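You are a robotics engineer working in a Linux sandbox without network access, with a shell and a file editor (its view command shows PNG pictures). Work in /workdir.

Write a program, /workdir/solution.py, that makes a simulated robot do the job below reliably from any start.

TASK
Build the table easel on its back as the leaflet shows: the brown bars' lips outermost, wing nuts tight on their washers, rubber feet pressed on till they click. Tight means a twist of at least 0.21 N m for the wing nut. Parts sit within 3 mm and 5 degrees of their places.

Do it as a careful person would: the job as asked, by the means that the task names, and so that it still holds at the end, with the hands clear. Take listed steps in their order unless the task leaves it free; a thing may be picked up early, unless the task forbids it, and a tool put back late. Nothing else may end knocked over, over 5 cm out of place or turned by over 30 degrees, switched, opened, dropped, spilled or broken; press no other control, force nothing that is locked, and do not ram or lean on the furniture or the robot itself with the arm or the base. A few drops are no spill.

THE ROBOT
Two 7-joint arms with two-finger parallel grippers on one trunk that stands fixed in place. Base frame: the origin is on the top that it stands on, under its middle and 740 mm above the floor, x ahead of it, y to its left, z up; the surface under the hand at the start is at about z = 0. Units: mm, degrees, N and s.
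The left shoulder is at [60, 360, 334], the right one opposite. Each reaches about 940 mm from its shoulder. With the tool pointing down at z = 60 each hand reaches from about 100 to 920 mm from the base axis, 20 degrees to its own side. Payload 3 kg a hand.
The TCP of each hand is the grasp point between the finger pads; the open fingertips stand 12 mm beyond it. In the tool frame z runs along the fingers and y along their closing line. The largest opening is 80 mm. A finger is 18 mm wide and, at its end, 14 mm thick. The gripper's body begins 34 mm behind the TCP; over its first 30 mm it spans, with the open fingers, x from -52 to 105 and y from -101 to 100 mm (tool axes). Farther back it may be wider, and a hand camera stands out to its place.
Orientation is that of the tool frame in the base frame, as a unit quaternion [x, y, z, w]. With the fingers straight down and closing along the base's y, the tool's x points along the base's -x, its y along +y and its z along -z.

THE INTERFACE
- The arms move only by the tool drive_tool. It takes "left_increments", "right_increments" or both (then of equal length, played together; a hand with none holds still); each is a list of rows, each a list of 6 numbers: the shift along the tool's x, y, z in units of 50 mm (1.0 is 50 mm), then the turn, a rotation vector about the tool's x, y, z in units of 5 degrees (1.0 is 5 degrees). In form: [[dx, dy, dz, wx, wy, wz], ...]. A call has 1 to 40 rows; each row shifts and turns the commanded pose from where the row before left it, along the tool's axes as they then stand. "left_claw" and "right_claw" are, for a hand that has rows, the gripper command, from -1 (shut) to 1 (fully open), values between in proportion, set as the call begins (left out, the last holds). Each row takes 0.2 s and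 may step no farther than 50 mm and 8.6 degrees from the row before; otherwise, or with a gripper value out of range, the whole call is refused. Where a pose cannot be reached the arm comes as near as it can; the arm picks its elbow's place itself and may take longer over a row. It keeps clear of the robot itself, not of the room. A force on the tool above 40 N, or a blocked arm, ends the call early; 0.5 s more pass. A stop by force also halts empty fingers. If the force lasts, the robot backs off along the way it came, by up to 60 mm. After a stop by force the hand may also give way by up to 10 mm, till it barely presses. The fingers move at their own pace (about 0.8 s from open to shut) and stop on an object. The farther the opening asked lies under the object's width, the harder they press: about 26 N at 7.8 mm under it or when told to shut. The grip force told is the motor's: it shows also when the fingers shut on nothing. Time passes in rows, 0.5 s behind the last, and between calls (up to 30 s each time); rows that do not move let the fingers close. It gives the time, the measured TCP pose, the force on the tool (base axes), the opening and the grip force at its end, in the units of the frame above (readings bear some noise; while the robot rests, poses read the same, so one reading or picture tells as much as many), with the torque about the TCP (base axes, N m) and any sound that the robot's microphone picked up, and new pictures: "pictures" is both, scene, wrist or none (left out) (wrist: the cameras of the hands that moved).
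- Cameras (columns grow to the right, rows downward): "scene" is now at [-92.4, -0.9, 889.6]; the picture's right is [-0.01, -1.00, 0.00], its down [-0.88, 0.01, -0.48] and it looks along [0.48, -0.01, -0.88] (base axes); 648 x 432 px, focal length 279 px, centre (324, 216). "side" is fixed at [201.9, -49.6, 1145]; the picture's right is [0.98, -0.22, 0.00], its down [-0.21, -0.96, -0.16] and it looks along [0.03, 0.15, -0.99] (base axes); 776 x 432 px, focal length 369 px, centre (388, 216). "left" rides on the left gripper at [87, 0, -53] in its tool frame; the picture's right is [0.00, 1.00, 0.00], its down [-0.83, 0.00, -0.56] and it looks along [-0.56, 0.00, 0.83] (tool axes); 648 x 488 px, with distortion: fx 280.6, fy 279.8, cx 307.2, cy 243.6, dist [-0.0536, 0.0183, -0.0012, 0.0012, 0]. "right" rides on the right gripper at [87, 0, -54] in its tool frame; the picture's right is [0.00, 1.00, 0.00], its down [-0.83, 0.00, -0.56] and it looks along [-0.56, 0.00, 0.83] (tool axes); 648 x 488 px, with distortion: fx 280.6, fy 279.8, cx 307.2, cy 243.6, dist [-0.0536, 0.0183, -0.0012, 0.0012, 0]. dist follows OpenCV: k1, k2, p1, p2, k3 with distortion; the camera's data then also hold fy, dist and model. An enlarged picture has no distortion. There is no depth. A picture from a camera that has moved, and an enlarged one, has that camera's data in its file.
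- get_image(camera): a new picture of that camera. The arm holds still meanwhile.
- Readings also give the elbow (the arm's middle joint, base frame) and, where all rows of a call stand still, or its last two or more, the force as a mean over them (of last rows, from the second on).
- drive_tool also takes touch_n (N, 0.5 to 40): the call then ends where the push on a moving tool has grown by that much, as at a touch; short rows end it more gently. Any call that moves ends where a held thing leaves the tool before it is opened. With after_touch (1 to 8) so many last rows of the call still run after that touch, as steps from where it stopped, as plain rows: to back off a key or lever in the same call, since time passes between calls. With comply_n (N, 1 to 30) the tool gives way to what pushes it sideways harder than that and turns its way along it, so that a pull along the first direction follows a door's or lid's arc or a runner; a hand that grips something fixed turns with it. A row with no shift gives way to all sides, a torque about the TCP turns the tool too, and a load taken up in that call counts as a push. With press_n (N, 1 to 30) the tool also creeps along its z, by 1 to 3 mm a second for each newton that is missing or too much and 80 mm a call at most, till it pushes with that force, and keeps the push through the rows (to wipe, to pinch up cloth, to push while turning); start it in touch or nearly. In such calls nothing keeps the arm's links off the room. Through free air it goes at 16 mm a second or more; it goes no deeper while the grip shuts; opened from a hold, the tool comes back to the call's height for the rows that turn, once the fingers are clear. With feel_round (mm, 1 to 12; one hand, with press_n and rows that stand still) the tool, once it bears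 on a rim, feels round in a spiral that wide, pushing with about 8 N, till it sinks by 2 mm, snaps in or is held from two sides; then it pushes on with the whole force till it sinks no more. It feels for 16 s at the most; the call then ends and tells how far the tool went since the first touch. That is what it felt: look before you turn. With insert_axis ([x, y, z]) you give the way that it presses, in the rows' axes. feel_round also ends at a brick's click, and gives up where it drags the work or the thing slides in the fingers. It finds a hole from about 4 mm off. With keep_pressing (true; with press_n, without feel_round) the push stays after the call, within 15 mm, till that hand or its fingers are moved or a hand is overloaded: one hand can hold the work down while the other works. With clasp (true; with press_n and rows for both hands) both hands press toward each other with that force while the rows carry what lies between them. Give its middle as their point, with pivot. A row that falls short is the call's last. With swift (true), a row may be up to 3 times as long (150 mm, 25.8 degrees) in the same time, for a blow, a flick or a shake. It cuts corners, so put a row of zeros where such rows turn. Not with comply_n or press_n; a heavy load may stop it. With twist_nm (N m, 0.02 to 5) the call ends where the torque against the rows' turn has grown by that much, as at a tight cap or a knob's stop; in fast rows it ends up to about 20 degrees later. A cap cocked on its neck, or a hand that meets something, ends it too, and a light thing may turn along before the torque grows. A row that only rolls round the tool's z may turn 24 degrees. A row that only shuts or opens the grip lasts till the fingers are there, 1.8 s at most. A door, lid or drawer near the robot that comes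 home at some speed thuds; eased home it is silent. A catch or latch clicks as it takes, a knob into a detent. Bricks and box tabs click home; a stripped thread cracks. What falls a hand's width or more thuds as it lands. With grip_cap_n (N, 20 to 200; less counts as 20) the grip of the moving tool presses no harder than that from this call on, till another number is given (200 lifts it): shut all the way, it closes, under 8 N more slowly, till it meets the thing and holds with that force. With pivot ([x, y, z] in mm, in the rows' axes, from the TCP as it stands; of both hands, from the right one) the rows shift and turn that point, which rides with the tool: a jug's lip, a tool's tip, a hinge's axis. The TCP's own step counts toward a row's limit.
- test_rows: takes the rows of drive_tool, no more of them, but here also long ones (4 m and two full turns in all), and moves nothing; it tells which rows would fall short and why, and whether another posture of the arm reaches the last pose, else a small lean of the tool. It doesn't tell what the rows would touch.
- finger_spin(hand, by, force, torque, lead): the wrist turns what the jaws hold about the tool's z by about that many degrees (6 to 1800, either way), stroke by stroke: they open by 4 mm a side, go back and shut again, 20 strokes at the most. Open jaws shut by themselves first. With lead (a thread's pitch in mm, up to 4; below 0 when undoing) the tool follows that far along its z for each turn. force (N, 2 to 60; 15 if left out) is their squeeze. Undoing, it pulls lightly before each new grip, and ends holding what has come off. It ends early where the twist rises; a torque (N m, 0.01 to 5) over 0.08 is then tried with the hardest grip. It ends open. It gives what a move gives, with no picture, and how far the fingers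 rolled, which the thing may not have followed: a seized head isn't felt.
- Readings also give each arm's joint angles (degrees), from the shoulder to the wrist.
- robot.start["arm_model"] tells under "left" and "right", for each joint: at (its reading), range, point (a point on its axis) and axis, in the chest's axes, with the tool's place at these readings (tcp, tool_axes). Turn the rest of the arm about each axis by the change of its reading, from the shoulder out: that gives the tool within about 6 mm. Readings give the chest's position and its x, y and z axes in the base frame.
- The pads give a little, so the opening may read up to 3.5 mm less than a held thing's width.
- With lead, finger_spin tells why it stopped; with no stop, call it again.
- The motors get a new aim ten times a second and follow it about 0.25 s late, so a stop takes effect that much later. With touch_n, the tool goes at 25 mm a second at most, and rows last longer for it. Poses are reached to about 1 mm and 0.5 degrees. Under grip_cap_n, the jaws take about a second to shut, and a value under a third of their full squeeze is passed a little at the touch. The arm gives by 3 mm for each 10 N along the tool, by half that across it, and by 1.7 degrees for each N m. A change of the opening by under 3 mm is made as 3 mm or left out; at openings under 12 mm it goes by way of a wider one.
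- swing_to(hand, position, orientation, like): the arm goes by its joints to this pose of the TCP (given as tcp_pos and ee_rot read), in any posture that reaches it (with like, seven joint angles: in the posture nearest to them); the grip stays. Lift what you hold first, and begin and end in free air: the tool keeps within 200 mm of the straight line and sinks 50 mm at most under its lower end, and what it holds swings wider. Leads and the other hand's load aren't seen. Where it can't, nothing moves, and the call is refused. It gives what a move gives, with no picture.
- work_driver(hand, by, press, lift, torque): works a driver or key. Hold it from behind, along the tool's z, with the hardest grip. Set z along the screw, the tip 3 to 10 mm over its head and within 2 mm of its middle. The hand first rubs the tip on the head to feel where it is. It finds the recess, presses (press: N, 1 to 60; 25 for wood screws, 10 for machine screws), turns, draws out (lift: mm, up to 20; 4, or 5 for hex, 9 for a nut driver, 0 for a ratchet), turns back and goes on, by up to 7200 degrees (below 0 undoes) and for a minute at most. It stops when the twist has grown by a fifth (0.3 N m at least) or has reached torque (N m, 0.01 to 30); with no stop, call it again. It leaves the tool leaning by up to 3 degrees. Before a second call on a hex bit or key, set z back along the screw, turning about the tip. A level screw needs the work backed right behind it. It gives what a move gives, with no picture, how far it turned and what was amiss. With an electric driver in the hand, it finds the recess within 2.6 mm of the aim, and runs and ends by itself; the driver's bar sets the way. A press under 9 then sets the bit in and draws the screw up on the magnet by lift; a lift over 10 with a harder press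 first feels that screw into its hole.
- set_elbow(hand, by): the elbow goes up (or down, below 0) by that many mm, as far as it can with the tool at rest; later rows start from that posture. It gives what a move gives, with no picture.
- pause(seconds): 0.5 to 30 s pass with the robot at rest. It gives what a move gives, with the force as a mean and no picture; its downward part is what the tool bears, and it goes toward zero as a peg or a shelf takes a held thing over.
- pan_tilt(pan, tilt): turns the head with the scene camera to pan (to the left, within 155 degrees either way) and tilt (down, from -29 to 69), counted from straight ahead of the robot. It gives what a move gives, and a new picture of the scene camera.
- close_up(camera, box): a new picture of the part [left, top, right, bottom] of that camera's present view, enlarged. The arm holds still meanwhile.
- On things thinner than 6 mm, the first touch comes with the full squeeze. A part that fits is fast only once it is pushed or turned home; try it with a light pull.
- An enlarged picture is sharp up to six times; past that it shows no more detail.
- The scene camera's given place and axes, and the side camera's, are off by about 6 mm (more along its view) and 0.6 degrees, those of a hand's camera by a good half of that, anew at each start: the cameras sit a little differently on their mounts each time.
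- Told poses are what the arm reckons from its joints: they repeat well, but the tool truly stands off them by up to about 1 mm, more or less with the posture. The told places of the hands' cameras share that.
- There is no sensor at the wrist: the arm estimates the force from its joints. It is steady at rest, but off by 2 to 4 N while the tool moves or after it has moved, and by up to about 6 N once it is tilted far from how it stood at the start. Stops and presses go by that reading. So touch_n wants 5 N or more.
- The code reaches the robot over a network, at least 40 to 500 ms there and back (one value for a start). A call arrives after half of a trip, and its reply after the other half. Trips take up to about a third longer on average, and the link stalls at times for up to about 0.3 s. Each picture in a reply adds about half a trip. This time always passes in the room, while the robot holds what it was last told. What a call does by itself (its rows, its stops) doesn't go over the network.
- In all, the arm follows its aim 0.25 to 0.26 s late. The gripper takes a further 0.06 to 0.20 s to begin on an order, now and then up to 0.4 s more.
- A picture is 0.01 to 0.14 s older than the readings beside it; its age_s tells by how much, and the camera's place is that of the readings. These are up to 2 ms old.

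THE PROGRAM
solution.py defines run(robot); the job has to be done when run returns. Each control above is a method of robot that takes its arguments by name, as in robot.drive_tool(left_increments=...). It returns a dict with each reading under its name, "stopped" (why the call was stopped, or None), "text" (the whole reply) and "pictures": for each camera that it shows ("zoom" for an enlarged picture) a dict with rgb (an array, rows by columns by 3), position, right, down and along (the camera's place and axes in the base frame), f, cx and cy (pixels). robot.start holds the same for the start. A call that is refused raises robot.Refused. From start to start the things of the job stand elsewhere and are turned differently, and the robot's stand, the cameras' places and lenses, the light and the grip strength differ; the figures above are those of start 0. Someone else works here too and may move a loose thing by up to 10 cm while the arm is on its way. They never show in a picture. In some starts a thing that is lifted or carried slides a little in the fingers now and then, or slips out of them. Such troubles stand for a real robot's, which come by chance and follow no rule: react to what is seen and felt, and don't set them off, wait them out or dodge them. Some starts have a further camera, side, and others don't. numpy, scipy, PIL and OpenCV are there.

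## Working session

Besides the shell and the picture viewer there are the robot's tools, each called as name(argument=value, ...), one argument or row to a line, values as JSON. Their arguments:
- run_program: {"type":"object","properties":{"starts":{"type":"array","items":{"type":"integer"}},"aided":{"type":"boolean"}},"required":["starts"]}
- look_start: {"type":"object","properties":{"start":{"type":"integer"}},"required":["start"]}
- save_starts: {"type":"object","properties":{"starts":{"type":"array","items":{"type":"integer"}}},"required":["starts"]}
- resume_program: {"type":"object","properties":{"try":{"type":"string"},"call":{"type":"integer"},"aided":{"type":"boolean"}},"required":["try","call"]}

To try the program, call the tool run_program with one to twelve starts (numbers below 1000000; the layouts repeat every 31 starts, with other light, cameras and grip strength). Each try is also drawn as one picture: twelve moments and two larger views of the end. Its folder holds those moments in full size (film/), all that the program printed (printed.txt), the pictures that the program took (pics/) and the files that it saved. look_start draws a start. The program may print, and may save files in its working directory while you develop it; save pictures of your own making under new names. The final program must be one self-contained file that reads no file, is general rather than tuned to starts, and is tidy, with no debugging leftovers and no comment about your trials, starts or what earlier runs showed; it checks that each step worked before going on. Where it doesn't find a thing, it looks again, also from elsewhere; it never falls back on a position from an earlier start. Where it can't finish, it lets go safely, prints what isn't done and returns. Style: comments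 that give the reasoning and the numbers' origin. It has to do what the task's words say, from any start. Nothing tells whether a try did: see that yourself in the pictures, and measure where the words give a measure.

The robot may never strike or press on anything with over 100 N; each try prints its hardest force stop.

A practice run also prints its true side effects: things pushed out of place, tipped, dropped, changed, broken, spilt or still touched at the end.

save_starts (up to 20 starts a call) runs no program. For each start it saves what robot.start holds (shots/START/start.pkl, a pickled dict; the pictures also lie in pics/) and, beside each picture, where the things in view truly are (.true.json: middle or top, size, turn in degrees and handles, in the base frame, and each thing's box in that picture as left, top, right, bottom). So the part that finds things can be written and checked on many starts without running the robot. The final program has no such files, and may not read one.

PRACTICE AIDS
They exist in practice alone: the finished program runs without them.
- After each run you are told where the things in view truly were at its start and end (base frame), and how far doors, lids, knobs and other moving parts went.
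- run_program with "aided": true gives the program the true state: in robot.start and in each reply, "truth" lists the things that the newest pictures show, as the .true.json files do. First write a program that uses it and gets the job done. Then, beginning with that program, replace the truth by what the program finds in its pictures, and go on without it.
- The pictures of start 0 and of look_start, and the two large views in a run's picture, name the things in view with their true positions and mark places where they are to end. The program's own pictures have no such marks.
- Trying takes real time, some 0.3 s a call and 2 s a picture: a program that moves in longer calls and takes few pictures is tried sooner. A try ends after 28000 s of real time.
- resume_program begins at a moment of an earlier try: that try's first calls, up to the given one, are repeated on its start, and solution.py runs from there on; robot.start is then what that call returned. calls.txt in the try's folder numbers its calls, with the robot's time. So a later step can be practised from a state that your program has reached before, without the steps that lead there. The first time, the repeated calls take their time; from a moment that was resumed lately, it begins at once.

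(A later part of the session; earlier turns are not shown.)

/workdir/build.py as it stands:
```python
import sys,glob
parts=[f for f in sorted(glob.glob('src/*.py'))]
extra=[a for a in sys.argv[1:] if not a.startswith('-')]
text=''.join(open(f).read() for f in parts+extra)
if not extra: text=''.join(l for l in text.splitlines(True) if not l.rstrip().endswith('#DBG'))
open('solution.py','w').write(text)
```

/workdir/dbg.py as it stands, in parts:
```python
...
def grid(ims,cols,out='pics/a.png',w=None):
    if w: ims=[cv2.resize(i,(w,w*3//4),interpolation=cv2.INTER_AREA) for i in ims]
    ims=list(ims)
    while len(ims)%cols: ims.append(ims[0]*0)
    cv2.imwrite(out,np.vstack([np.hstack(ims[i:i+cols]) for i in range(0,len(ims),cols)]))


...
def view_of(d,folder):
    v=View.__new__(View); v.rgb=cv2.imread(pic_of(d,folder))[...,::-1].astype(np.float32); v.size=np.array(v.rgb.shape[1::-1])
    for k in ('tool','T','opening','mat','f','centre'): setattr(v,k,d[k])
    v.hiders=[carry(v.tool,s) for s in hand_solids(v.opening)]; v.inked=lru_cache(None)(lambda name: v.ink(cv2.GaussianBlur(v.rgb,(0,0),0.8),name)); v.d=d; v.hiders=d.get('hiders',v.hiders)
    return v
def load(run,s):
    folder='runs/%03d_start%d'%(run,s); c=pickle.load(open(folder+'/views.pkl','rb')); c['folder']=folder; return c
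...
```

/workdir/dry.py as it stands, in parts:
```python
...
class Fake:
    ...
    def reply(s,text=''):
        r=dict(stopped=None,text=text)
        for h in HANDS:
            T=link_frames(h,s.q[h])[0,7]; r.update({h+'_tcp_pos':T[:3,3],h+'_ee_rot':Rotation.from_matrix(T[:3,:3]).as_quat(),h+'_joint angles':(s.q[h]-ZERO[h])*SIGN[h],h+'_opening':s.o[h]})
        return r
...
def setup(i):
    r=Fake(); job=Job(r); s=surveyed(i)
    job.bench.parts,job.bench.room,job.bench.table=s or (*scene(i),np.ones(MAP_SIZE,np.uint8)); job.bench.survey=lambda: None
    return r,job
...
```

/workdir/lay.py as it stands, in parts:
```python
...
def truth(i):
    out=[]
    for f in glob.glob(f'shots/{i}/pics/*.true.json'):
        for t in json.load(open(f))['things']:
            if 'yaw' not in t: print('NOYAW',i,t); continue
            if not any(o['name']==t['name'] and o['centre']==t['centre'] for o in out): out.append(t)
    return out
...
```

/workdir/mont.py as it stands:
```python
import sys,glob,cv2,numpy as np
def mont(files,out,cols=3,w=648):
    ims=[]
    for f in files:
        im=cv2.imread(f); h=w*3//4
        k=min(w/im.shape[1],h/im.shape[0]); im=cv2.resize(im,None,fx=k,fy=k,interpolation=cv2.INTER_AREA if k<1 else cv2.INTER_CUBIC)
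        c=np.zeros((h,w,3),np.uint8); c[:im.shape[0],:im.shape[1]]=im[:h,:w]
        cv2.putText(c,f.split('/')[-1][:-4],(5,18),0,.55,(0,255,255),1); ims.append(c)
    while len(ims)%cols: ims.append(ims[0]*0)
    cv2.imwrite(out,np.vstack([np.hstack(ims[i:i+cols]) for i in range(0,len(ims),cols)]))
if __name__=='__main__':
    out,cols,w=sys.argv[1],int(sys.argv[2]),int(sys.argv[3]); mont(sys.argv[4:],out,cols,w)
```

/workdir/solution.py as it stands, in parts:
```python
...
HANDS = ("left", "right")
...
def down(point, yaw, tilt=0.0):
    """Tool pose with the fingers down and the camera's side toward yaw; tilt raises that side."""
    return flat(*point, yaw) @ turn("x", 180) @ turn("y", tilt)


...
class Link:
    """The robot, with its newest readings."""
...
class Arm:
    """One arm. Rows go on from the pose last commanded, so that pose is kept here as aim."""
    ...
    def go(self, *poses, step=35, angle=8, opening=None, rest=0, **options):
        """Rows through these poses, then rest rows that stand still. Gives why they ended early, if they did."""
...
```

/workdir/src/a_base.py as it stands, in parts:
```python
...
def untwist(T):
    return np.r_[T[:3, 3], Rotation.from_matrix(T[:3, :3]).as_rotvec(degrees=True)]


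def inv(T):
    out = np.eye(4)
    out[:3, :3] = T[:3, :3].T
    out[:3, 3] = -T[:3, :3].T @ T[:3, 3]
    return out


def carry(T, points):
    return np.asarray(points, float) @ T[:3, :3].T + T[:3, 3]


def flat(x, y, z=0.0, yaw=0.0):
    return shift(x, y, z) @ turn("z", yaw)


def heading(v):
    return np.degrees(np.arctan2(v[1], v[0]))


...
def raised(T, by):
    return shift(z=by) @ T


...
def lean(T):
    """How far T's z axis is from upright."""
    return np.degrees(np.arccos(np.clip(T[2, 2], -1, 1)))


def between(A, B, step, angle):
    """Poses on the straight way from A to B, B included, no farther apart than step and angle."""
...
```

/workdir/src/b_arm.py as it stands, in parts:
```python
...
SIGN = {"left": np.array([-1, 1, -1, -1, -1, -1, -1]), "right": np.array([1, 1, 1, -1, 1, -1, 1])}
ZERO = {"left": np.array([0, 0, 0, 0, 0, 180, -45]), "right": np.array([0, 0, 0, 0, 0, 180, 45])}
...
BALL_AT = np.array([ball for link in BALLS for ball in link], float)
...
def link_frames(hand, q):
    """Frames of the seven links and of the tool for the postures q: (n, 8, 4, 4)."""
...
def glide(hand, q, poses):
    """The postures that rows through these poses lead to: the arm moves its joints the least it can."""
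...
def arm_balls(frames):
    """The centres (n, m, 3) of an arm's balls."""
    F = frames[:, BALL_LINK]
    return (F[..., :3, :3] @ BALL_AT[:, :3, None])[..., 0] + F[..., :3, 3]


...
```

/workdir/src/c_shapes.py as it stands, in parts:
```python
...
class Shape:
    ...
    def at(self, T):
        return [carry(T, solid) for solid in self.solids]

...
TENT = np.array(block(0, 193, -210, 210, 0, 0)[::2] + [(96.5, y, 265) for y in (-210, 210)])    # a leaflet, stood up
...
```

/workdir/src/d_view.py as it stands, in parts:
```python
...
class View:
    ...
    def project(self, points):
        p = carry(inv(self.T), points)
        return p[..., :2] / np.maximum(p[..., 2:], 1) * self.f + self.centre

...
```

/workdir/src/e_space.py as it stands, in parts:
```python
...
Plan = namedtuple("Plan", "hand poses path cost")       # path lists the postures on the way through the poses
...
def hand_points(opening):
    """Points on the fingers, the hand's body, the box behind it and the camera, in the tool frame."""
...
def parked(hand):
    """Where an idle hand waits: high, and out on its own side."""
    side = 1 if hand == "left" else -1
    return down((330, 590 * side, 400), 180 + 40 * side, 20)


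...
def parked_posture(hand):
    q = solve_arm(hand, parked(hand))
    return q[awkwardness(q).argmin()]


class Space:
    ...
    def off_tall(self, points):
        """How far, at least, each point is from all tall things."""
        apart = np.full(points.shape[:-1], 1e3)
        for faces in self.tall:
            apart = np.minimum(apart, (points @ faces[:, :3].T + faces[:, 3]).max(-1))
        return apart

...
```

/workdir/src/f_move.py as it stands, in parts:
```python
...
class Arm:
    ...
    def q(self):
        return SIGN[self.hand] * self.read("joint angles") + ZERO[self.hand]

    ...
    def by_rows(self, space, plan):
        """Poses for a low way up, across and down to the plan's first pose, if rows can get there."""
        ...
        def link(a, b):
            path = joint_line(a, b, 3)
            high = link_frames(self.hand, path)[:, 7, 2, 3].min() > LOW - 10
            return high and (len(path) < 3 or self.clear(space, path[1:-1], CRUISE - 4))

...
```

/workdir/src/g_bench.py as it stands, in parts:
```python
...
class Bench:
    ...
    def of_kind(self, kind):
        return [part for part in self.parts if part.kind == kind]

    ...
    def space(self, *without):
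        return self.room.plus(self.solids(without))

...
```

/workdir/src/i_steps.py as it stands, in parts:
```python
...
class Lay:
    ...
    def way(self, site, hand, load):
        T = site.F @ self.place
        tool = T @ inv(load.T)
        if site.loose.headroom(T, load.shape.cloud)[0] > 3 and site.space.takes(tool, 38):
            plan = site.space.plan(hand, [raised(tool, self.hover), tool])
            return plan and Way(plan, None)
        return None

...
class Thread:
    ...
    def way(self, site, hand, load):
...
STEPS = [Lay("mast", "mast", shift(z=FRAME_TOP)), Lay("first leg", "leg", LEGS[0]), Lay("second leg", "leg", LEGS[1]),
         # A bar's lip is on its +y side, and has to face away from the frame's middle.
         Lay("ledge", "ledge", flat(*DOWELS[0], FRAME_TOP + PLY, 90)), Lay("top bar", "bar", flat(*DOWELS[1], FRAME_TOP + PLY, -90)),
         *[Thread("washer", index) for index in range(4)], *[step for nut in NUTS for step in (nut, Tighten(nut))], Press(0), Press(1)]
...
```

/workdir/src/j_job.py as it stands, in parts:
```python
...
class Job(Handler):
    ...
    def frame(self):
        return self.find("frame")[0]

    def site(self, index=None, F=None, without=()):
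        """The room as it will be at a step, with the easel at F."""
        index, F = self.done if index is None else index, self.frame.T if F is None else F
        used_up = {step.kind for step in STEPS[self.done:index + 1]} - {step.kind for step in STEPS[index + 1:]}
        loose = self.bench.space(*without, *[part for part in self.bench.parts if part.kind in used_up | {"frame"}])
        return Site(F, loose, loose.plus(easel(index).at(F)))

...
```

View /workdir/pics/a.png

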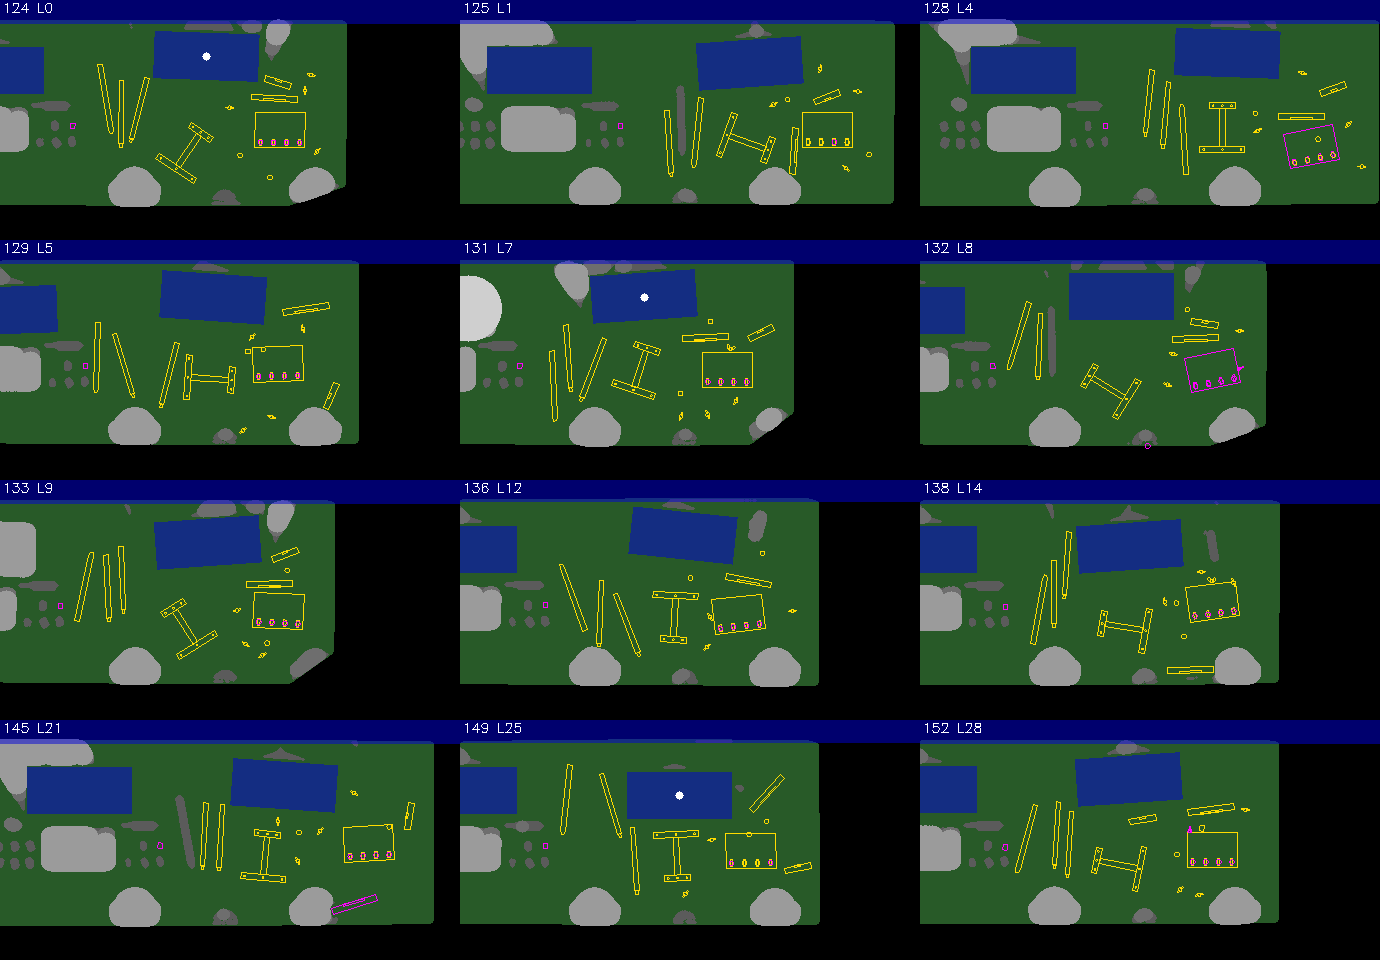

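```bash
cd /workdir && cat > t12.py <<'E'
from dry import *
r,job=setup(5)
job.frame.T=flat(250,0,0,30)
r.q['right']=SIGN['right']*np.array([24,12,33,154,-24,17,-131])+ZERO['right']; r.q['left']=SIGN['left']*np.array([2,3,-27,167,7,11,-34])+ZERO['left']; r.o['right']=35.6
arm=job.arms['right']; arm.link.reading=r.reply(); arm.aim=arm.pose
sp=job.bench.space(); plan=Plan('right',[parked('right')],parked_posture('right')[None],0.5)
P=arm.by_rows(sp,plan)
for T in P: print(T[:3,3].round(),round(heading(T[:,1])+90),round(lean(T)))
path=glide('right',arm.q,P); F=link_frames('right',path)
B=arm_balls(F); print(len(path), (sp.off_tall(B)-BALL_AT[:,3]).min(1).round())
print(((path[-1]-ZERO['right'])*SIGN['right']).round())
E
python t12.py; ls runs/029_start129/film; cat runs/029_start129/calls.txt | sed -n 74,78p | cut -c1-200; grep "^75 " runs/029_start129/spy.txt
```

```text
[260. -76. 118.] -1 174
[ 270. -149.  158.] -34 169
[ 280. -223.  198.] -67 166
[ 290. -296.  239.] 261 164
[ 300. -370.  279.] 229 163
[ 310. -443.  319.] 199 163
[ 320. -517.  360.] 169 162
[ 330. -590.  400.] 140 160
37 [173. 169. 166. 164. 162. 162. 162. 164. 166. 169. 173. 178. 179. 172. 166. 161. 157. 153. 151. 149. 149. 150. 163. 184. 199. 193. 204. 208. 227. 237. 228. 237. 232. 243. 268. 273. 274.]
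[-56. -24.  13. 130.   4.  93.  -5.]
00_0s.png
01_11s.png
02_22s.png
03_37s.png
04_49s.png
05_69s.png
06_82s.png
07_93s.png
08_110s.png
09_123s.png
10_137s.png
11_147s.png
74 95.5 s drive_tool
75 103.1 s drive_tool
76 108.5 s drive_tool
77 109.7 s pause
78 109.7 s close_up
75 103.1 drive_tool {'right_increments': '35x'} | r p[329.1, -591.0, 399.4] F[-0.1, -1.2, -1.4] M[0.07, 0.27, -0.11] o35.6 q[-53, -24, 10, 130, 3, 93, -4] right joints allow a turn about the tool's z of: [190.0, -280.0]
```

```bash
cd /workdir && python - <<'E'
import cv2,numpy as np,glob
a=[cv2.imread('runs/029_start129/film/'+f) for f in('07_93s.png','08_110s.png')]
print(a[0].shape, sorted(glob.glob('runs/029_start129/pics/*.png'))[-3:])
b=cv2.imread(sorted(glob.glob('runs/029_start129/pics/*.png'))[-1]); print(b.shape)
h=a[0].shape[0]; b=cv2.resize(b,(int(b.shape[1]*h/b.shape[0]),h))
im=np.hstack(a+[b]); cv2.imwrite('pics/a.png',cv2.resize(im,None,fx=1500/im.shape[1],fy=1500/im.shape[1]))
E
```

```text
(400, 640, 3) ['runs/029_start129/pics/064_zoom.png', 'runs/029_start129/pics/082_zoom.png', 'runs/029_start129/pics/094_zoom.png']
(488, 648, 3)
```

View /workdir/pics/a.png

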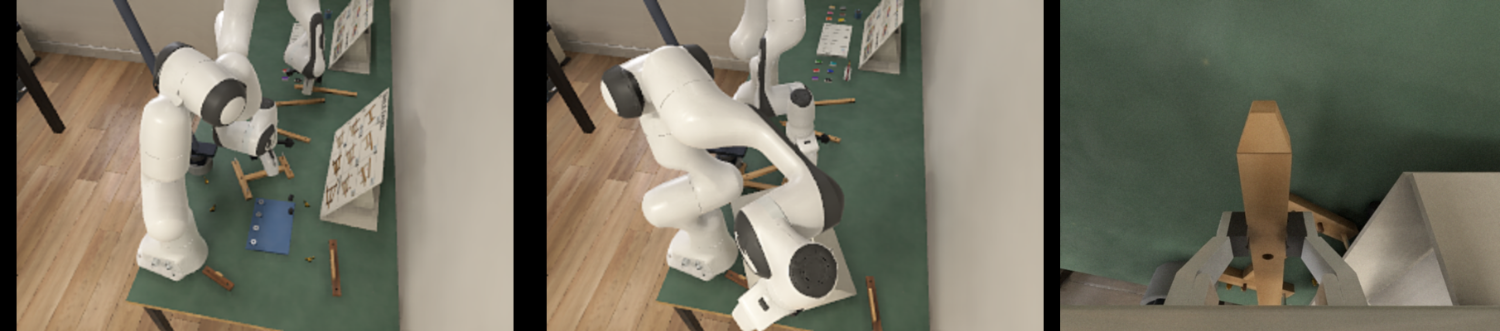

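```bash
cd /workdir && cat > t12.py <<'E'
from dry import *
r,job=setup(5)
job.frame.T=flat(250,0,0,30)
r.q['left']=SIGN['left']*np.array([2,3,-27,167,7,11,-34])+ZERO['left']; r.o['left']=19.2
arm=job.arms['left']; arm.link.reading=r.reply(); arm.aim=arm.pose
m=job.bench.of_kind('mast')[0]; arm.load=m.at(inv(raised(arm.pose,-62))@m.T); job.bench.parts.remove(m)
print(untwist(arm.load.T).round())
sp=job.bench.space(); way=STEPS[0].way(job.site(),'left',arm.load); plan=way.plan
P=arm.by_rows(sp,plan)
for T in P: print(T[:3,3].round(),round(heading(T[:,1])+90),round(lean(T)))
path=glide('left',arm.q,P); F=link_frames('left',path)
B=arm_balls(F); print(len(path), (sp.off_tall(B)-BALL_AT[:,3]).min(1).round())
C=np.array([carry(T@arm.load.T,m.shape.cloud) for T in F[:,7]]); print(sp.off_tall(C).min(1).round()); 
print([c[sp.off_tall(c).argmin()].round().tolist() for c in C[5:16]])
H=np.array([carry(T,hand_points(20)) for T in F[:,7]]); print(sp.off_tall(H).min(1).round()); 
print(((path[-1]-ZERO['left'])*SIGN['left']).round())
for t in lay.truth(0)+lay.truth(7)+lay.truth(25):
    if 'leaflet' in t['name']: print(t)
E
python t12.py | grep -v NOYAW
```

```text
[-23.   0.  13. 180.   0.   1.]
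[356. 511.  76.] 178 179
[388. 456.  76.] 159 179
[410. 394.  77.] 141 179
[419. 328.  78.] 122 179
[415. 259.  79.] 104 179
[398. 190.  80.] 85 179
[368. 125.  81.] 67 179
[324.  64.  83.] 49 179
[270.  12.  85.] 30 179
27 [ 95.  96.  79.  89. 111. 111.  83.  73.  74.  75.  64.  53.  29.  26.  28.  31.  35.  43.  53.  64.  79.  95. 112. 128. 143. 150. 159.]
[139. 139. 151. 158. 140. 108.  77.  46.  22.  18.  23.  32.  43.  54.  70.  86. 100.  94.  89.  84.  82.  81.  81.  84.  88.  93.  98.]
[[502.0, 370.0, 75.0], [501.0, 338.0, 75.0], [500.0, 307.0, 76.0], [500.0, 283.0, 64.0], [501.0, 258.0, 64.0], [494.0, 227.0, 64.0], [481.0, 197.0, 65.0], [468.0, 168.0, 65.0], [454.0, 140.0, 65.0], [436.0, 114.0, 66.0], [417.0, 88.0, 66.0]]
[ 92.  92.  74.  89. 107. 122. 107.  94.  81.  72.  70.  55.  33.  18.  21.  25.  31.  38.  46.  55.  69.  85. 101. 117. 133. 146. 155.]
[ 38.   9.  19. 154. -11.  18. -82.]
{'name': 'easel leaflet', 'centre': [582.0, 74.0, 133.0], 'size': [420.0, 193.0, 265.0], 'yaw': -91.0, 'tilt': 0, 'foot_top_z': [0.0, 265.0], 'box': [454, 108, 576, 283]}
{'name': 'easel leaflet', 'centre': [580.0, 162.0, 133.0], 'size': [420.0, 193.0, 265.0], 'yaw': -86.0, 'tilt': 0, 'foot_top_z': [0.0, 265.0], 'box': [380, 20, 542, 192]}
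{'name': 'easel leaflet', 'centre': [509.0, 21.0, 133.0], 'size': [420.0, 193.0, 265.0], 'yaw': -90.0, 'tilt': 0, 'foot_top_z': [0.0, 265.0], 'box': [402, 128, 497, 289]}
```

```bash
cd /workdir && cat dbg.py | head -40; cat sh.py
```

```text
import pickle,glob,json,os,time
exec(''.join(open(f).read() for f in sorted(glob.glob('src/*.py'))))
np.set_printoptions(precision=2,suppress=True,linewidth=200)
def overlay(view,items,k=1,reach=1.0):
    im=cv2.resize(view.rgb.astype(np.uint8)[...,::-1].copy(),None,fx=k,fy=k,interpolation=cv2.INTER_CUBIC)
    for shape,T in items:
        P,found,n,sc,w=find_edges(view,shape,T,reach)
        for p,f,ww in zip(view.project(carry(T,P)),found,w):
            cv2.circle(im,tuple(((p+.5)*k*8-4).astype(int)),8,(0,0,255) if ww>.3 else (255,0,255),-1,cv2.LINE_AA,3)
    return im
def grid(ims,cols,out='pics/a.png',w=None):
    if w: ims=[cv2.resize(i,(w,w*3//4),interpolation=cv2.INTER_AREA) for i in ims]
    ims=list(ims)
    while len(ims)%cols: ims.append(ims[0]*0)
    cv2.imwrite(out,np.vstack([np.hstack(ims[i:i+cols]) for i in range(0,len(ims),cols)]))


LEVEL=1
def note(*a,level=1):
    if level<=LEVEL: print(*a)
def tag(*a,**k): pass
@lru_cache(None)
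def pic_index(folder):
    calls=[l.split() for l in open(folder+'/calls.txt')]; ns=[int(c[0]) for c in calls if c[3]=='close_up']
    return dict(zip(ns,sorted(glob.glob(folder+'/pics/*_zoom.png'),key=lambda f:int(os.path.basename(f).split('_')[0]))))
def pic_of(d,folder):
    return pic_index(folder)[d['n']]
KIND={'frame':'frame','leg':'leg','mast':'mast','ledge':'ledge','bar':'bar','washer':'washer','nut':'nut','foot':'foot','board':'board'}
def true_parts(s):
    import lay
    return [(t['name'].split()[-1],np.array(t['centre']),t['yaw'],t['tilt']) for t in lay.truth(s%31) if t['name'].split()[-1] in KIND]
def view_of(d,folder):
    v=View.__new__(View); v.rgb=cv2.imread(pic_of(d,folder))[...,::-1].astype(np.float32); v.size=np.array(v.rgb.shape[1::-1])
    for k in ('tool','T','opening','mat','f','centre'): setattr(v,k,d[k])
    v.hiders=[carry(v.tool,s) for s in hand_solids(v.opening)]; v.inked=lru_cache(None)(lambda name: v.ink(cv2.GaussianBlur(v.rgb,(0,0),0.8),name)); v.d=d; v.hiders=d.get('hiders',v.hiders)
    return v
def load(run,s):
    folder='runs/%03d_start%d'%(run,s); c=pickle.load(open(folder+'/views.pkl','rb')); c['folder']=folder; return c
def old_views(s):
    c=pickle.load(open(f'runs/023_start{s}/cap.pkl','rb')); FX=pickle.load(open('seat023.pkl','rb')); out=[]
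# python sh.py RUN START n1 n2 ... : tagged views with the fitted edges (red) ; -0 prefix shows the expected pose
from dbg import *
import sys
c=load(int(sys.argv[1]),int(sys.argv[2])); ims=[]
for a in sys.argv[3:]:
    if a.startswith('w='): continue
    n=int(a.strip('er')); D=[d for d in c['views'] if d['n']==n]; d=D[0]; v=view_of(d,c['folder']); items=[]
    for d in D:
        if 'kind' in d and 'r' not in a:
            T=d['T0'] if 'e' in a or d['T1'] is None else d['T1']
            sh=SHAPES[d['kind']] if d['kind']!='frame' else [easel(k) for k in range(20) if len(easel(k).solids)==d['count']][0]
            items.append((sh,T))
    im=overlay(v,items); cv2.putText(im,'%s %s %.2f'%(a,d['name'],d.get('score',0)),(8,28),0,.9,(0,255,255),2); ims.append(im)
w=[int(a[2:]) for a in sys.argv if a.startswith('w=')]
grid(ims,min(len(ims),3 if len(ims)!=4 else 2),w=w[0] if w else 480)
```

```bash
cd /workdir && cat > t13.py <<'E'
from dbg import *
c=load(29,129); ims=[]; T=flat(482,52,0,-4)
for d in [d for d in c['views'] if d['name']=='station'][1:5:1]:
    v=view_of(d,c['folder']); im=v.rgb.astype(np.uint8)[...,::-1].copy(); P=v.project(carry(T,TENT))
    for i,j in itertools.combinations(range(6),2):
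        a,b=TENT[i],TENT[j]
        if a[1]==b[1] or (a[0]==b[0]): cv2.line(im,tuple(P[i].astype(int)),tuple(P[j].astype(int)),(0,0,255),1)
    ims.append(im)
grid(ims,2,w=600)
E
python t13.py
```

```text
(no output)
```

View /workdir/pics/a.png

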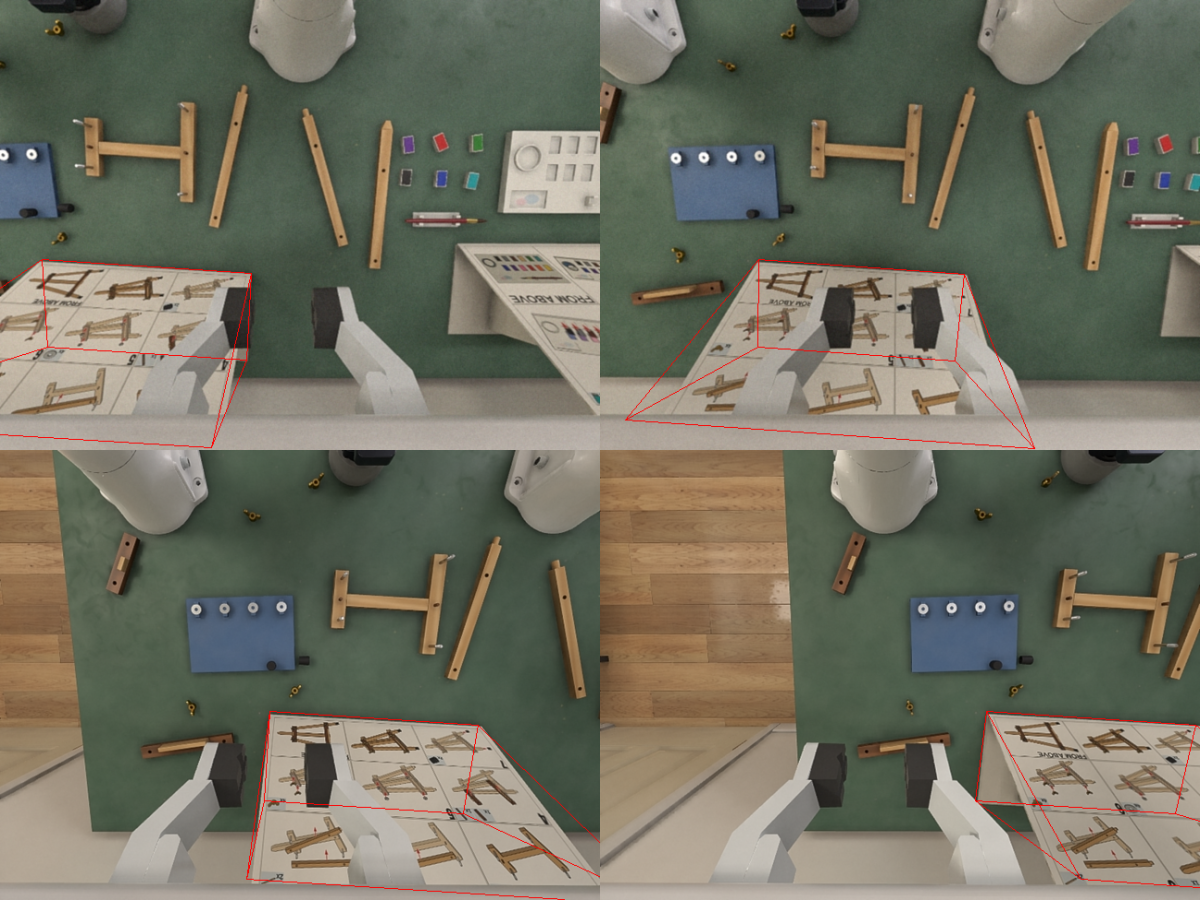

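```bash
cd /workdir && cat > t12.py <<'E'
from dry import *
r,job=setup(5)
job.frame.T=flat(250,0,0,30)
r.q['right']=SIGN['right']*np.array([24,12,33,154,-24,17,-131])+ZERO['right']; r.q['left']=SIGN['left']*np.array([2,3,-27,167,7,11,-34])+ZERO['left']; r.o['right']=35.6
arm=job.arms['right']; arm.link.reading=r.reply(); arm.aim=arm.pose
sp=job.bench.space(); plan=Plan('right',[parked('right')],parked_posture('right')[None],0.5)
P=arm.by_rows(sp,plan); print([len(between(A,B,35,8)) for A,B in zip([arm.aim]+P,P)])
E
python t12.py; ./sp 029 129 75 84 250; python sh.py 29 129 78r 69 w=600; grep -c . runs/029_start129/printed.txt; grep -iv "^$" runs/029_start129/printed.txt | head; ls runs/029_start129
```

```text
[5, 5, 5, 5, 4, 4, 4, 4]
75 103.1 {right: 35x} | r p[329.1,-591,399.4] F[-0.1,-1.2,-1.4] M[0.07,0.27,-0.11] o35.6 q[-53,-24,10,130,3,93,-4] 
76 108.5 {left: 24x} | l p[271.3,15.1,86.2] F[14.9,16.1,2.7] M[-0.9,0.33,1.45] o19.2 q[37,8,20,156,-5,15,-85] 
77 109.7 pause {seconds: 0.6} 
78 109.7 close_up {camera: left,box: [0,0,648,488]} | l pNone FNone MNone oNone q[] 
79 111.0 {left: 1x} | l p[267.5,11.5,87.9] F[6.6,6.7,0.5] M[-0.28,-0.06,0.61] o19.2 q[38,8,20,155,-7,17,-85] 
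80 112.7 {left: 5x} | l p[229.5,-1.2,75.5] F[5.6,-3.4,3.2] M[-0.35,-0.09,1.17] o21.6 q[37,10,24,155,-14,16,-106] 
81 113.5 {left: 1x} | l p[229.1,0.6,48.6] F[1.6,-3.2,3.3] M[-0.08,-0.14,0.71] o22.4 q[40,16,19,154,-22,13,-101] 
82 114.6 {touch_n: 5,left: 10x} | l p[229.7,0.2,46] F[1.2,-3.4,-1.6] M[-0.14,-0.16,0.75] o22.0 q[41,16,19,154,-23,12,-100]  / stopped in row 3 (left hand): the force on the tool changed by as much as was asked; the commanded pose now lies on the rows
83 116.1 {left: 5x} | l p[228.1,0.7,90.1] F[-0.5,-5.4,-4.4] M[-0.01,-0.26,0.78] o22.4 q[34,7,28,156,-11,19,-108] 
84 117.1 {left: 2x} | l p[192,1,77.8] F[6.2,-3.5,1.1] M[-0.15,-0.05,0.81] o23.2 q[38,8,28,159,-15,14,-100] 
3
While standing back, something lay where a part was to be set down.
While standing back, a part slipped out of the fingers.
Stopped because something lay where a part was to be set down. Not done: mast, first leg, second leg, ledge, top bar, washer 1, washer 2, washer 3, washer 4, nut 1, tightening nut 1, nut 2, tightening nut 2, nut 3, tightening nut 3, nut 4, tightening nut 4, foot 1, foot 2
calls.txt
film
film.png
log.txt
pics
printed.txt
solution.py
spy.txt
views.pkl
```

```bash
cd /workdir && cp solution.py sol029.py && cat > ex/r1.py <<'E'

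def main(robot):
    link=Link.__new__(Link); link.robot=robot; link.reading=dict(robot.start); link.reading['pictures']={h:None for h in HANDS}; link.still=True
    link.arms={h:Arm(link,h) for h in HANDS}; arm=link.arms['left']
    robot.get_image(camera='scene')
    for x,y,z,yaw in [(388,456,76,159),(410,394,77,141),(419,328,78,122),(415,259,79,104),(398,190,80,85),(368,125,81,67)]:
        arm.go(down((x,y,z),yaw),pictures='scene')
E
python build.py ex/log.py ex/r1.py
```

```text
(no output)
```

resume_program(
  try="029_start129",
  call=75,
)

```text
start 129: the program ran to its end; ended at 111 s after 7 calls; force stops 0; side effects: te back is still touched; te mast is still touched; picture: runs/030_start129/film.png
truly, at the start (base frame, mm): easel back frame middle [255.0, 61.0, 25.0], turned -93.0 degrees; easel leg middle [269.0, 224.0, 6.0], turned -11.0 degrees; easel leg middle [307.0, 405.0, 6.0], turned 20.0 degrees; easel mast middle [341.0, 513.0, 6.0], turned 178.0 degrees; canvas ledge middle [534.0, -322.0, 16.0], turned -81.0 degrees; top clamp bar middle [186.0, -425.0, 12.0], turned -23.0 degrees; easel washer middle [264.0, -134.0, 18.0], turned 92.0 degrees; easel washer middle [265.0, -186.0, 18.0], turned 92.0 degrees; easel washer middle [267.0, -238.0, 18.0], turned 92.0 degrees; easel washer middle [268.0, -289.0, 18.0], turned 92.0 degrees; wing nut middle [422.0, -108.0, 9.0], turned 137.0 degrees; wing nut middle [103.0, -185.0, 9.0], turned 70.0 degrees; wing nut middle [455.0, -311.0, 9.0], turned 18.0 degrees; wing nut middle [48.0, -73.0, 9.0], turned -53.0 degrees; rubber foot middle [363.0, -91.0, 8.0], turned -171.0 degrees; rubber foot middle [371.0, -152.0, 19.0], turned 23.0 degrees
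truly, at the end (base frame, mm): easel back frame middle [152.0, -65.0, 25.0], turned 11.0 degrees; easel leg middle [269.0, 224.0, 6.0], turned -11.0 degrees; easel leg middle [307.0, 405.0, 6.0], turned 20.0 degrees; easel mast middle [340.0, 58.0, 68.0], turned 68.0 degrees; canvas ledge middle [566.0, -437.0, 16.0], turned -76.0 degrees; top clamp bar middle [186.0, -425.0, 12.0], turned -23.0 degrees; easel washer middle [210.0, -182.0, 18.0], turned 104.0 degrees; easel washer middle [222.0, -232.0, 18.0], turned 104.0 degrees; easel washer middle [235.0, -283.0, 18.0], turned 104.0 degrees; easel washer middle [248.0, -333.0, 18.0], turned 105.0 degrees; wing nut middle [341.0, -177.0, 9.0], turned 108.0 degrees; wing nut middle [103.0, -185.0, 9.0], turned 70.0 degrees; wing nut middle [447.0, -323.0, 9.0], turned -36.0 degrees; wing nut middle [46.0, -73.0, 9.0], turned -60.0 degrees; rubber foot middle [284.0, -128.0, 8.0], turned -144.0 degrees; rubber foot middle [318.0, -178.0, 19.0], turned 36.0 degrees
```

```bash
cd /workdir && ./sp 030 129 0 9 200; ls runs/030_start129/pics/*scene.png | tail -8; python mont.py pics/a.png 4 380 $(ls runs/030_start129/pics/*scene.png | tail -7)
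```

```text
1 0.0 get_image {camera: scene} taken
2 104.4 {pictures: scene,left: 3x} | l p[387.4,455.8,75.8] F[-0.7,0.5,-1.6] M[-0.16,-0.17,0.13] o19.2 q[5,4,-19,166,8,11,-43] 
3 105.6 {pictures: scene,left: 3x} | l p[409.7,393.6,77.2] F[-0.6,0.4,-1.7] M[-0.1,-0.26,-0.02] o19.2 q[9,4,-13,164,6,11,-49] 
4 106.9 {pictures: scene,left: 3x} | l p[418.1,326.9,77.7] F[-0.8,1,-1.7] M[-0.03,-0.4,0.03] o19.2 q[13,5,-7,163,3,12,-55] 
5 108.3 {pictures: scene,left: 3x} | l p[414.4,258.6,79.2] F[-0.7,-0.2,-1.6] M[0.12,-0.28,-0.17] o19.2 q[18,5,-1,162,0,13,-60] 
6 109.7 {pictures: scene,left: 3x} | l p[396.8,189.5,78.7] F[0.5,2.3,-2.4] M[0,-0.17,-0.04] o19.2 q[22,6,4,160,-4,13,-65] 
7 110.9 {pictures: scene,left: 3x} | l p[367,124.9,79.6] F[1.7,0.8,-0.9] M[0.16,-0.22,0.15] o19.2 q[31,7,6,158,-4,14,-73] 
runs/030_start129/pics/092_scene.png
runs/030_start129/pics/093_scene.png
runs/030_start129/pics/094_scene.png
runs/030_start129/pics/095_scene.png
runs/030_start129/pics/096_scene.png
runs/030_start129/pics/097_scene.png
runs/030_start129/pics/098_scene.png
```

View /workdir/pics/a.png

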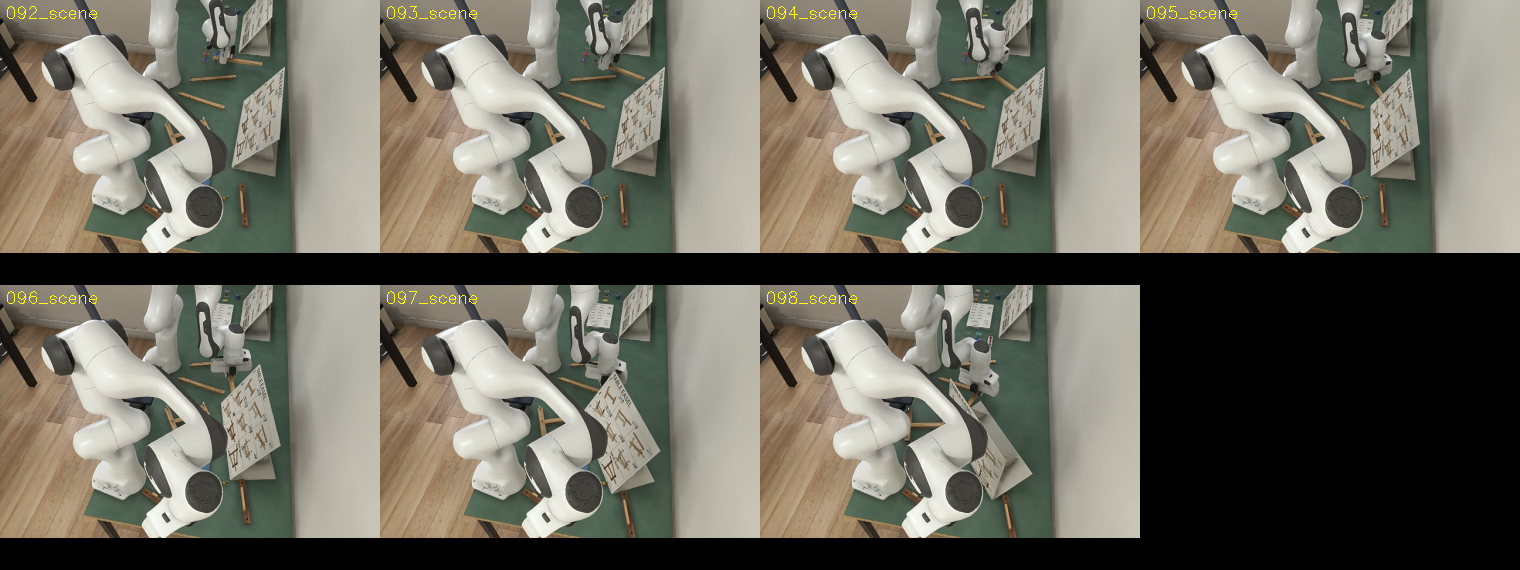

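```bash
cd /workdir && python - <<'E'
import cv2,numpy as np
ims=[cv2.resize(cv2.imread('runs/030_start129/pics/0%d_scene.png'%n)[20:220,330:530],None,fx=1.9,fy=1.9,interpolation=cv2.INTER_CUBIC) for n in(92,93,94,95)]
cv2.imwrite('pics/b.png',np.hstack(ims))
E
python sh.py 29 129 69 78e w=600; python - <<'E'
import cv2,numpy as np
a,b=cv2.imread('/workdir/pics/a.png'),cv2.imread('/workdir/pics/b.png')
cv2.imwrite('/workdir/pics/a.png',np.vstack([b,np.pad(a,((0,0),(0,b.shape[1]-a.shape[1]),(0,0)))]))
E
```

```text
(no output)
```

View /workdir/pics/a.png

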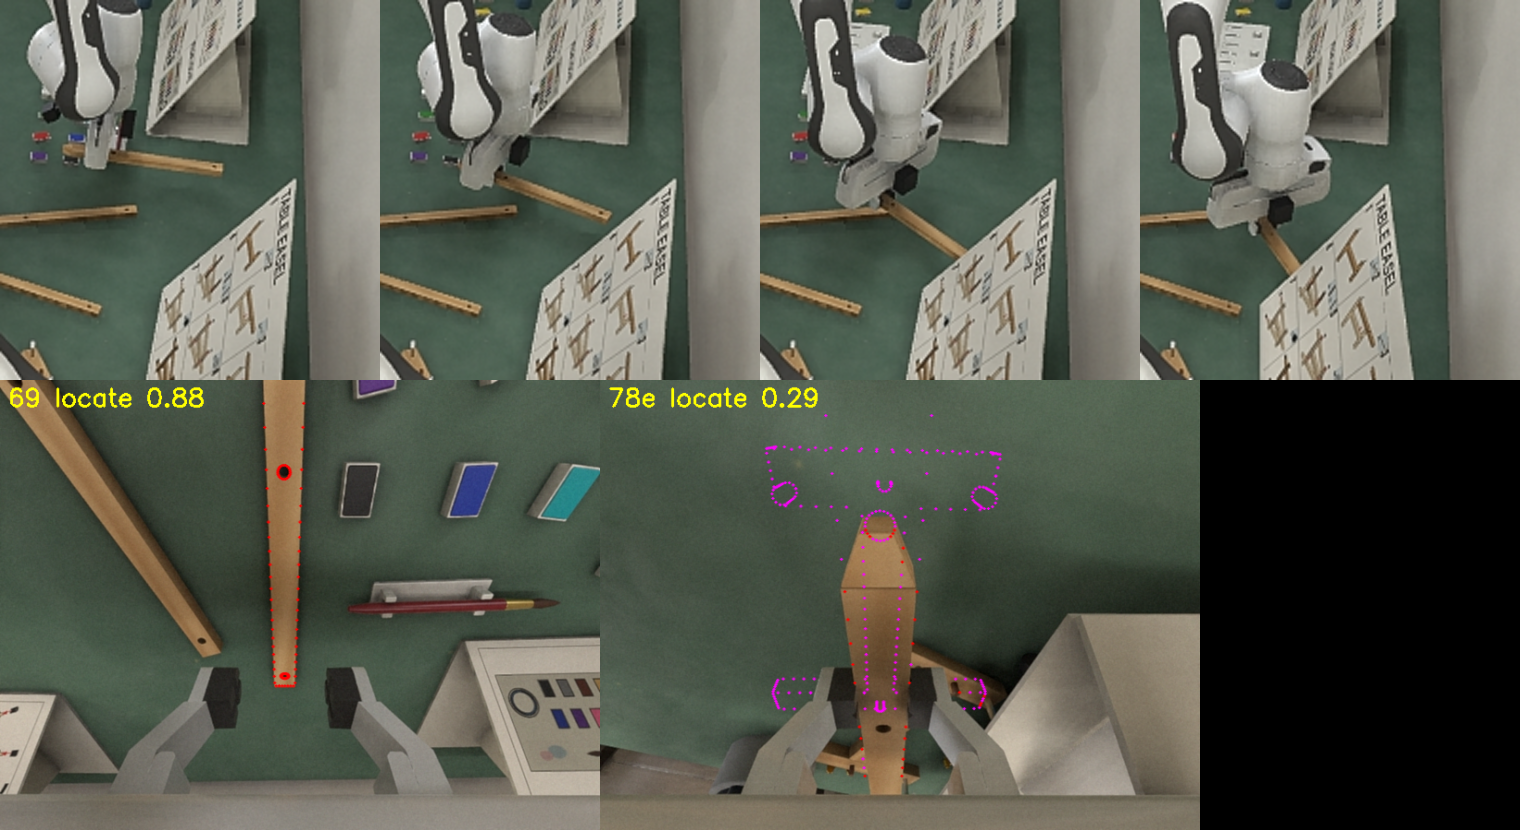

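```bash
cd /workdir && lg(){ awk -v a=$2 -v b=$3 '$1>=a && $1<=b' runs/029_start$1/log.txt | grep -vE "tent|calibrate|clue|STEP" | cut -c1-100; }; echo 125; lg 125 57 310; echo 133; lg 133 120 230; echo 136; lg 136 54 210
```

```text
125
57 54 move frame left [ 275. -200.    0.] -30.00000000000003
68 76 locate frame 0.84 [ 0.28 -0.04  0.  ] 0
71 80 grip 21.8 22 [-0.2  -0.58 -0.8 ]
78 92 fetch mast left [278.27 -48.39   6.  ] costs 0.0 0.2 0.3
82 101 locate mast 0.91 [0.13 0.33 0.  ] 0
85 106 grip 19.6 20 [-0.4   0.97  0.3 ]
90 117 in hand mast [-0.14  0.22  0.01 -0.    0.07 -1.11] 0.18
90 117 locate frame 0.87 [-2.06 -3.96  0.  ] 0
97 126 left to go 2.600905513464646
100 129 in hand mast [-0.28  0.08  0.    0.   -0.13 -0.99] 0.17
100 129 locate frame 0.83 [ 0.45 -0.3   0.  ] 0
105 136 left to go 2.9009055134646466
108 139 in hand mast [ 0.03  0.1  -0.    0.   -0.14 -1.04] 0.16
108 139 locate frame 0.82 [ 0.29 -0.02 -0.  ] 0
115 148 left to go 3.300905513464656
118 151 in hand mast [ 0.02  0.04 -0.01  0.01 -0.17 -1.02] 0.17
118 151 locate frame 0.85 [ 0.07  0.07 -0.  ] 0
122 157 left to go 2.7009055134646545
125 160 in hand mast [ 0.24  0.14 -2.01 -0.05 -6.49 -0.13] 0.36
125 160 locate frame 0.84 [ 0.08 -0.15  0.  ] 0
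132 169 left to go 3.4009055134646538
135 172 in hand mast [-0.08  0.51 -2.41 -0.02 -6.33 -0.4 ] 0.36
135 172 locate frame 0.87 [ 0.32 -0.36  0.  ] 0
142 181 left to go 3.300905513464656
143 183 TROUBLE the mast would not go over its pins
149 197 fetch mast left [250. 120.   6.] costs 0.8 0.1 0.3
153 205 locate mast 0.60 [-19.82  -0.33  -0.  ] 0
153 205 TROUBLE the mast had been moved
153 205 move frame left [ 250. -120.    0.] 0.0
157 214 locate frame 0.85 [-0.03 -0.28  0.  ] 0
160 219 grip 21.8 22 [-0.32  0.81 -0.4 ]
167 229 fetch mast right [230.18 119.67   6.  ] costs 0.4 0.3 0.1
172 245 locate mast 0.74 [-0.23  0.17  0.  ] 0
175 250 grip 19.2 20 [ 0.05 -0.23  0.2 ]
180 256 in hand mast [ 0.33  0.33 -0.09 -0.01 -0.1  -0.35] 0.86
180 256 locate frame 0.81 [ 0.21  0.67 -0.  ] 0
187 265 left to go -0.18403340857787498
191 269 laid mast [ 0.83 -0.46  0.36  0.01 -0.29  0.1 ] 1.5 0.80
191 269 fetch first leg left [236.64  63.24   6.  ] costs 0.0 0.2 0.2
196 286 locate leg 0.00
196 286 TROUBLE the leg was not where it had been
208 294 fetch first leg right [326.78  14.52   6.  ] costs 0.0 0.1 0.2
216 310 locate leg 0.88 [-0.09  0.32  0.  ] 0
220 315 grip 17.0 18 [ 0.42  0.13 -1.6 ]
225 320 in hand leg [ 0.19  0.   -0.05  0.   -0.26 -0.11] 0.98
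225 320 locate frame 0.78 [-0.09 -0.18  0.  ] 0
232 331 left to go 0.14572301473088345
236 334 laid first leg [-0.11 -0.14  0.21 -0.    0.13 -0.1 ] 0.6 0.89
236 334 fetch second leg left [315.21 149.89   6.  ] costs 0.0 0.1 0.3
245 351 locate leg 0.90 [ 0.53 -0.2   0.  ] 0
248 356 grip 17.0 18 [-0.22 -0.27 -0.3 ]
253 362 in hand leg [-0.54 -0.    0.17  0.01  0.02 -0.21] 1.00
253 362 locate frame 0.79 [-0.11 -0.3   0.  ] 0
259 371 left to go 0.2717980913770468
263 375 laid second leg [ 0.85 -0.59  1.14 -0.1  -0.14 -0.08] 1.8 0.85
263 375 move frame left [ 225. -120.    0.] 0.0
267 381 locate frame 0.82 [ 0.23 -0.79  0.  ] 0
270 385 grip 21.8 22 [-0.14  0.74  0.2 ]
277 394 move frame left [ 275. -200.    0.] -30.00000000000003
281 400 locate frame 0.82 [-0.04 -0.23  0.  ] 0
284 405 grip 21.8 22 [ 0.14 -0.36 -0.3 ]
291 415 move frame left [ 250. -160.    0.] -30.00000000000003
295 420 locate frame 0.83 [-0.12 -1.41 -0.  ] 0
298 425 grip 21.8 22 [-0.17  0.13 -0.6 ]
305 434 TROUBLE no ledge could be reached
307 436 move frame left [ 275. -200.    0.] -30.00000000000003
133
123 173 left to go -0.1930834072586336
127 177 laid second leg [-0.38 -0.33  0.43  0.02  0.25 -0.35] 1.4 0.84
127 177 fetch ledge right [ 393.25 -177.82   16.  ] costs 0.8 0.0 0.3
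132 189 locate ledge 0.94 [-0.39  0.69 -0.  ] 0
135 193 grip 23.5 24 [-0.58 -0.07  0.  ]
138 196 TROUBLE a part slipped out of the fingers
150 204 fetch ledge right [ 402.47 -190.09   16.  ] costs 0.0 0.0 0.3
154 213 locate ledge 0.93 [-0.04  0.27  0.  ] 0
157 218 grip 23.5 24 [-0.03  0.32 -0.3 ]
162 225 in hand ledge [-0.08 -0.11 -0.07  0.02 -0.07 -0.06] 0.92
162 225 locate frame 0.80 [ 0.64 -1.    0.  ] 0
165 230 left to go -0.06562902277992322
169 234 laid ledge [ 0.53  0.21  0.4  -0.07  0.48  0.01] 1.4 0.70
169 234 move frame left [300. 160.   0.] -59.99999999999999
179 254 locate frame 0.82 [-0.02  0.34 -0.  ] 0
182 259 grip 21.8 22 [ 0.26 -0.02 -0.4 ]
189 268 move frame left [300. 120.   0.] -59.99999999999999
193 274 locate frame 0.82 [0.23 0.16 0.  ] 0
196 279 grip 21.8 22 [-0.24  0.04 -0.7 ]
203 288 move frame left [300. 160.   0.] -59.99999999999999
207 295 locate frame 0.82 [ 0.77 -0.    0.  ] 0
210 299 grip 21.8 22 [ 0.01  0.29 -0.5 ]
217 309 TROUBLE no bar could be reached
219 311 move frame left [300. 120.   0.] -59.99999999999999
223 316 locate frame 0.83 [ 0.45 -0.27 -0.  ] 0
226 321 grip 21.8 22 [-0.27  0.15 -0.4 ]
136
54 68 fetch mast left [340.49 447.99   6.  ] costs 0.4 2.7 0.2
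62 82 locate mast 0.84 [-4.44  0.69  0.  ] 0
65 87 grip 18.9 20 [-0.47 -0.14 -0.3 ]
70 97 in hand mast [ 0.69 -0.03  0.03 -0.01 -0.11 -0.07] 0.97
70 97 locate frame 0.85 [-2.35  1.97 -0.  ] 0
73 103 left to go -0.05882659935924295
77 108 laid mast [-0.96 -0.37  1.74  0.02  0.19 -0.1 ] 2.3 0.91
77 108 fetch first leg right [230.03 230.45   6.  ] costs 0.0 0.4 0.2
83 127 locate leg 0.78 [-4.59  2.2  -0.  ] 0
86 133 grip 17.0 18 [-0.21 -0.07 -1.1 ]
91 145 in hand leg [-0.77  0.08  0.46 -0.03 -0.01 -0.08] 0.94
91 145 locate frame 0.78 [0.05 0.55 0.  ] 0
98 158 left to go 0.4587102200119162
102 162 laid first leg [ 0.62  0.16  0.53  0.02 -0.02 -0.02] 0.8 0.84
102 162 fetch second leg right [275.5  338.37   6.  ] costs 0.8 1.7 0.3
106 171 locate leg 0.71 [-4.26  1.62  0.  ] 0
109 177 grip 17.0 18 [0.2  0.41 0.1 ]
112 183 TROUBLE a part slipped out of the fingers
124 198 fetch second leg right [265.03 259.29   6.  ] costs 0.0 0.9 0.2
129 215 locate leg 0.79 [-2.81  1.88 -0.  ] 0
132 221 grip 17.0 18 [ 0.52 -0.08 -0.2 ]
135 230 TROUBLE a part slipped out of the fingers
193 312 TROUBLE no leg is to be seen
193 312 move frame right [300. 200.   0.] 180.0
197 326 locate frame 0.81 [-3.31  2.52  0.  ] 0
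200 331 grip 21.5 22 [ 0.23 -0.15  0.3 ]
205 340 TROUBLE something lay where a part was to be set down
209 346 TROUBLE something lay where a part was to be set down
```

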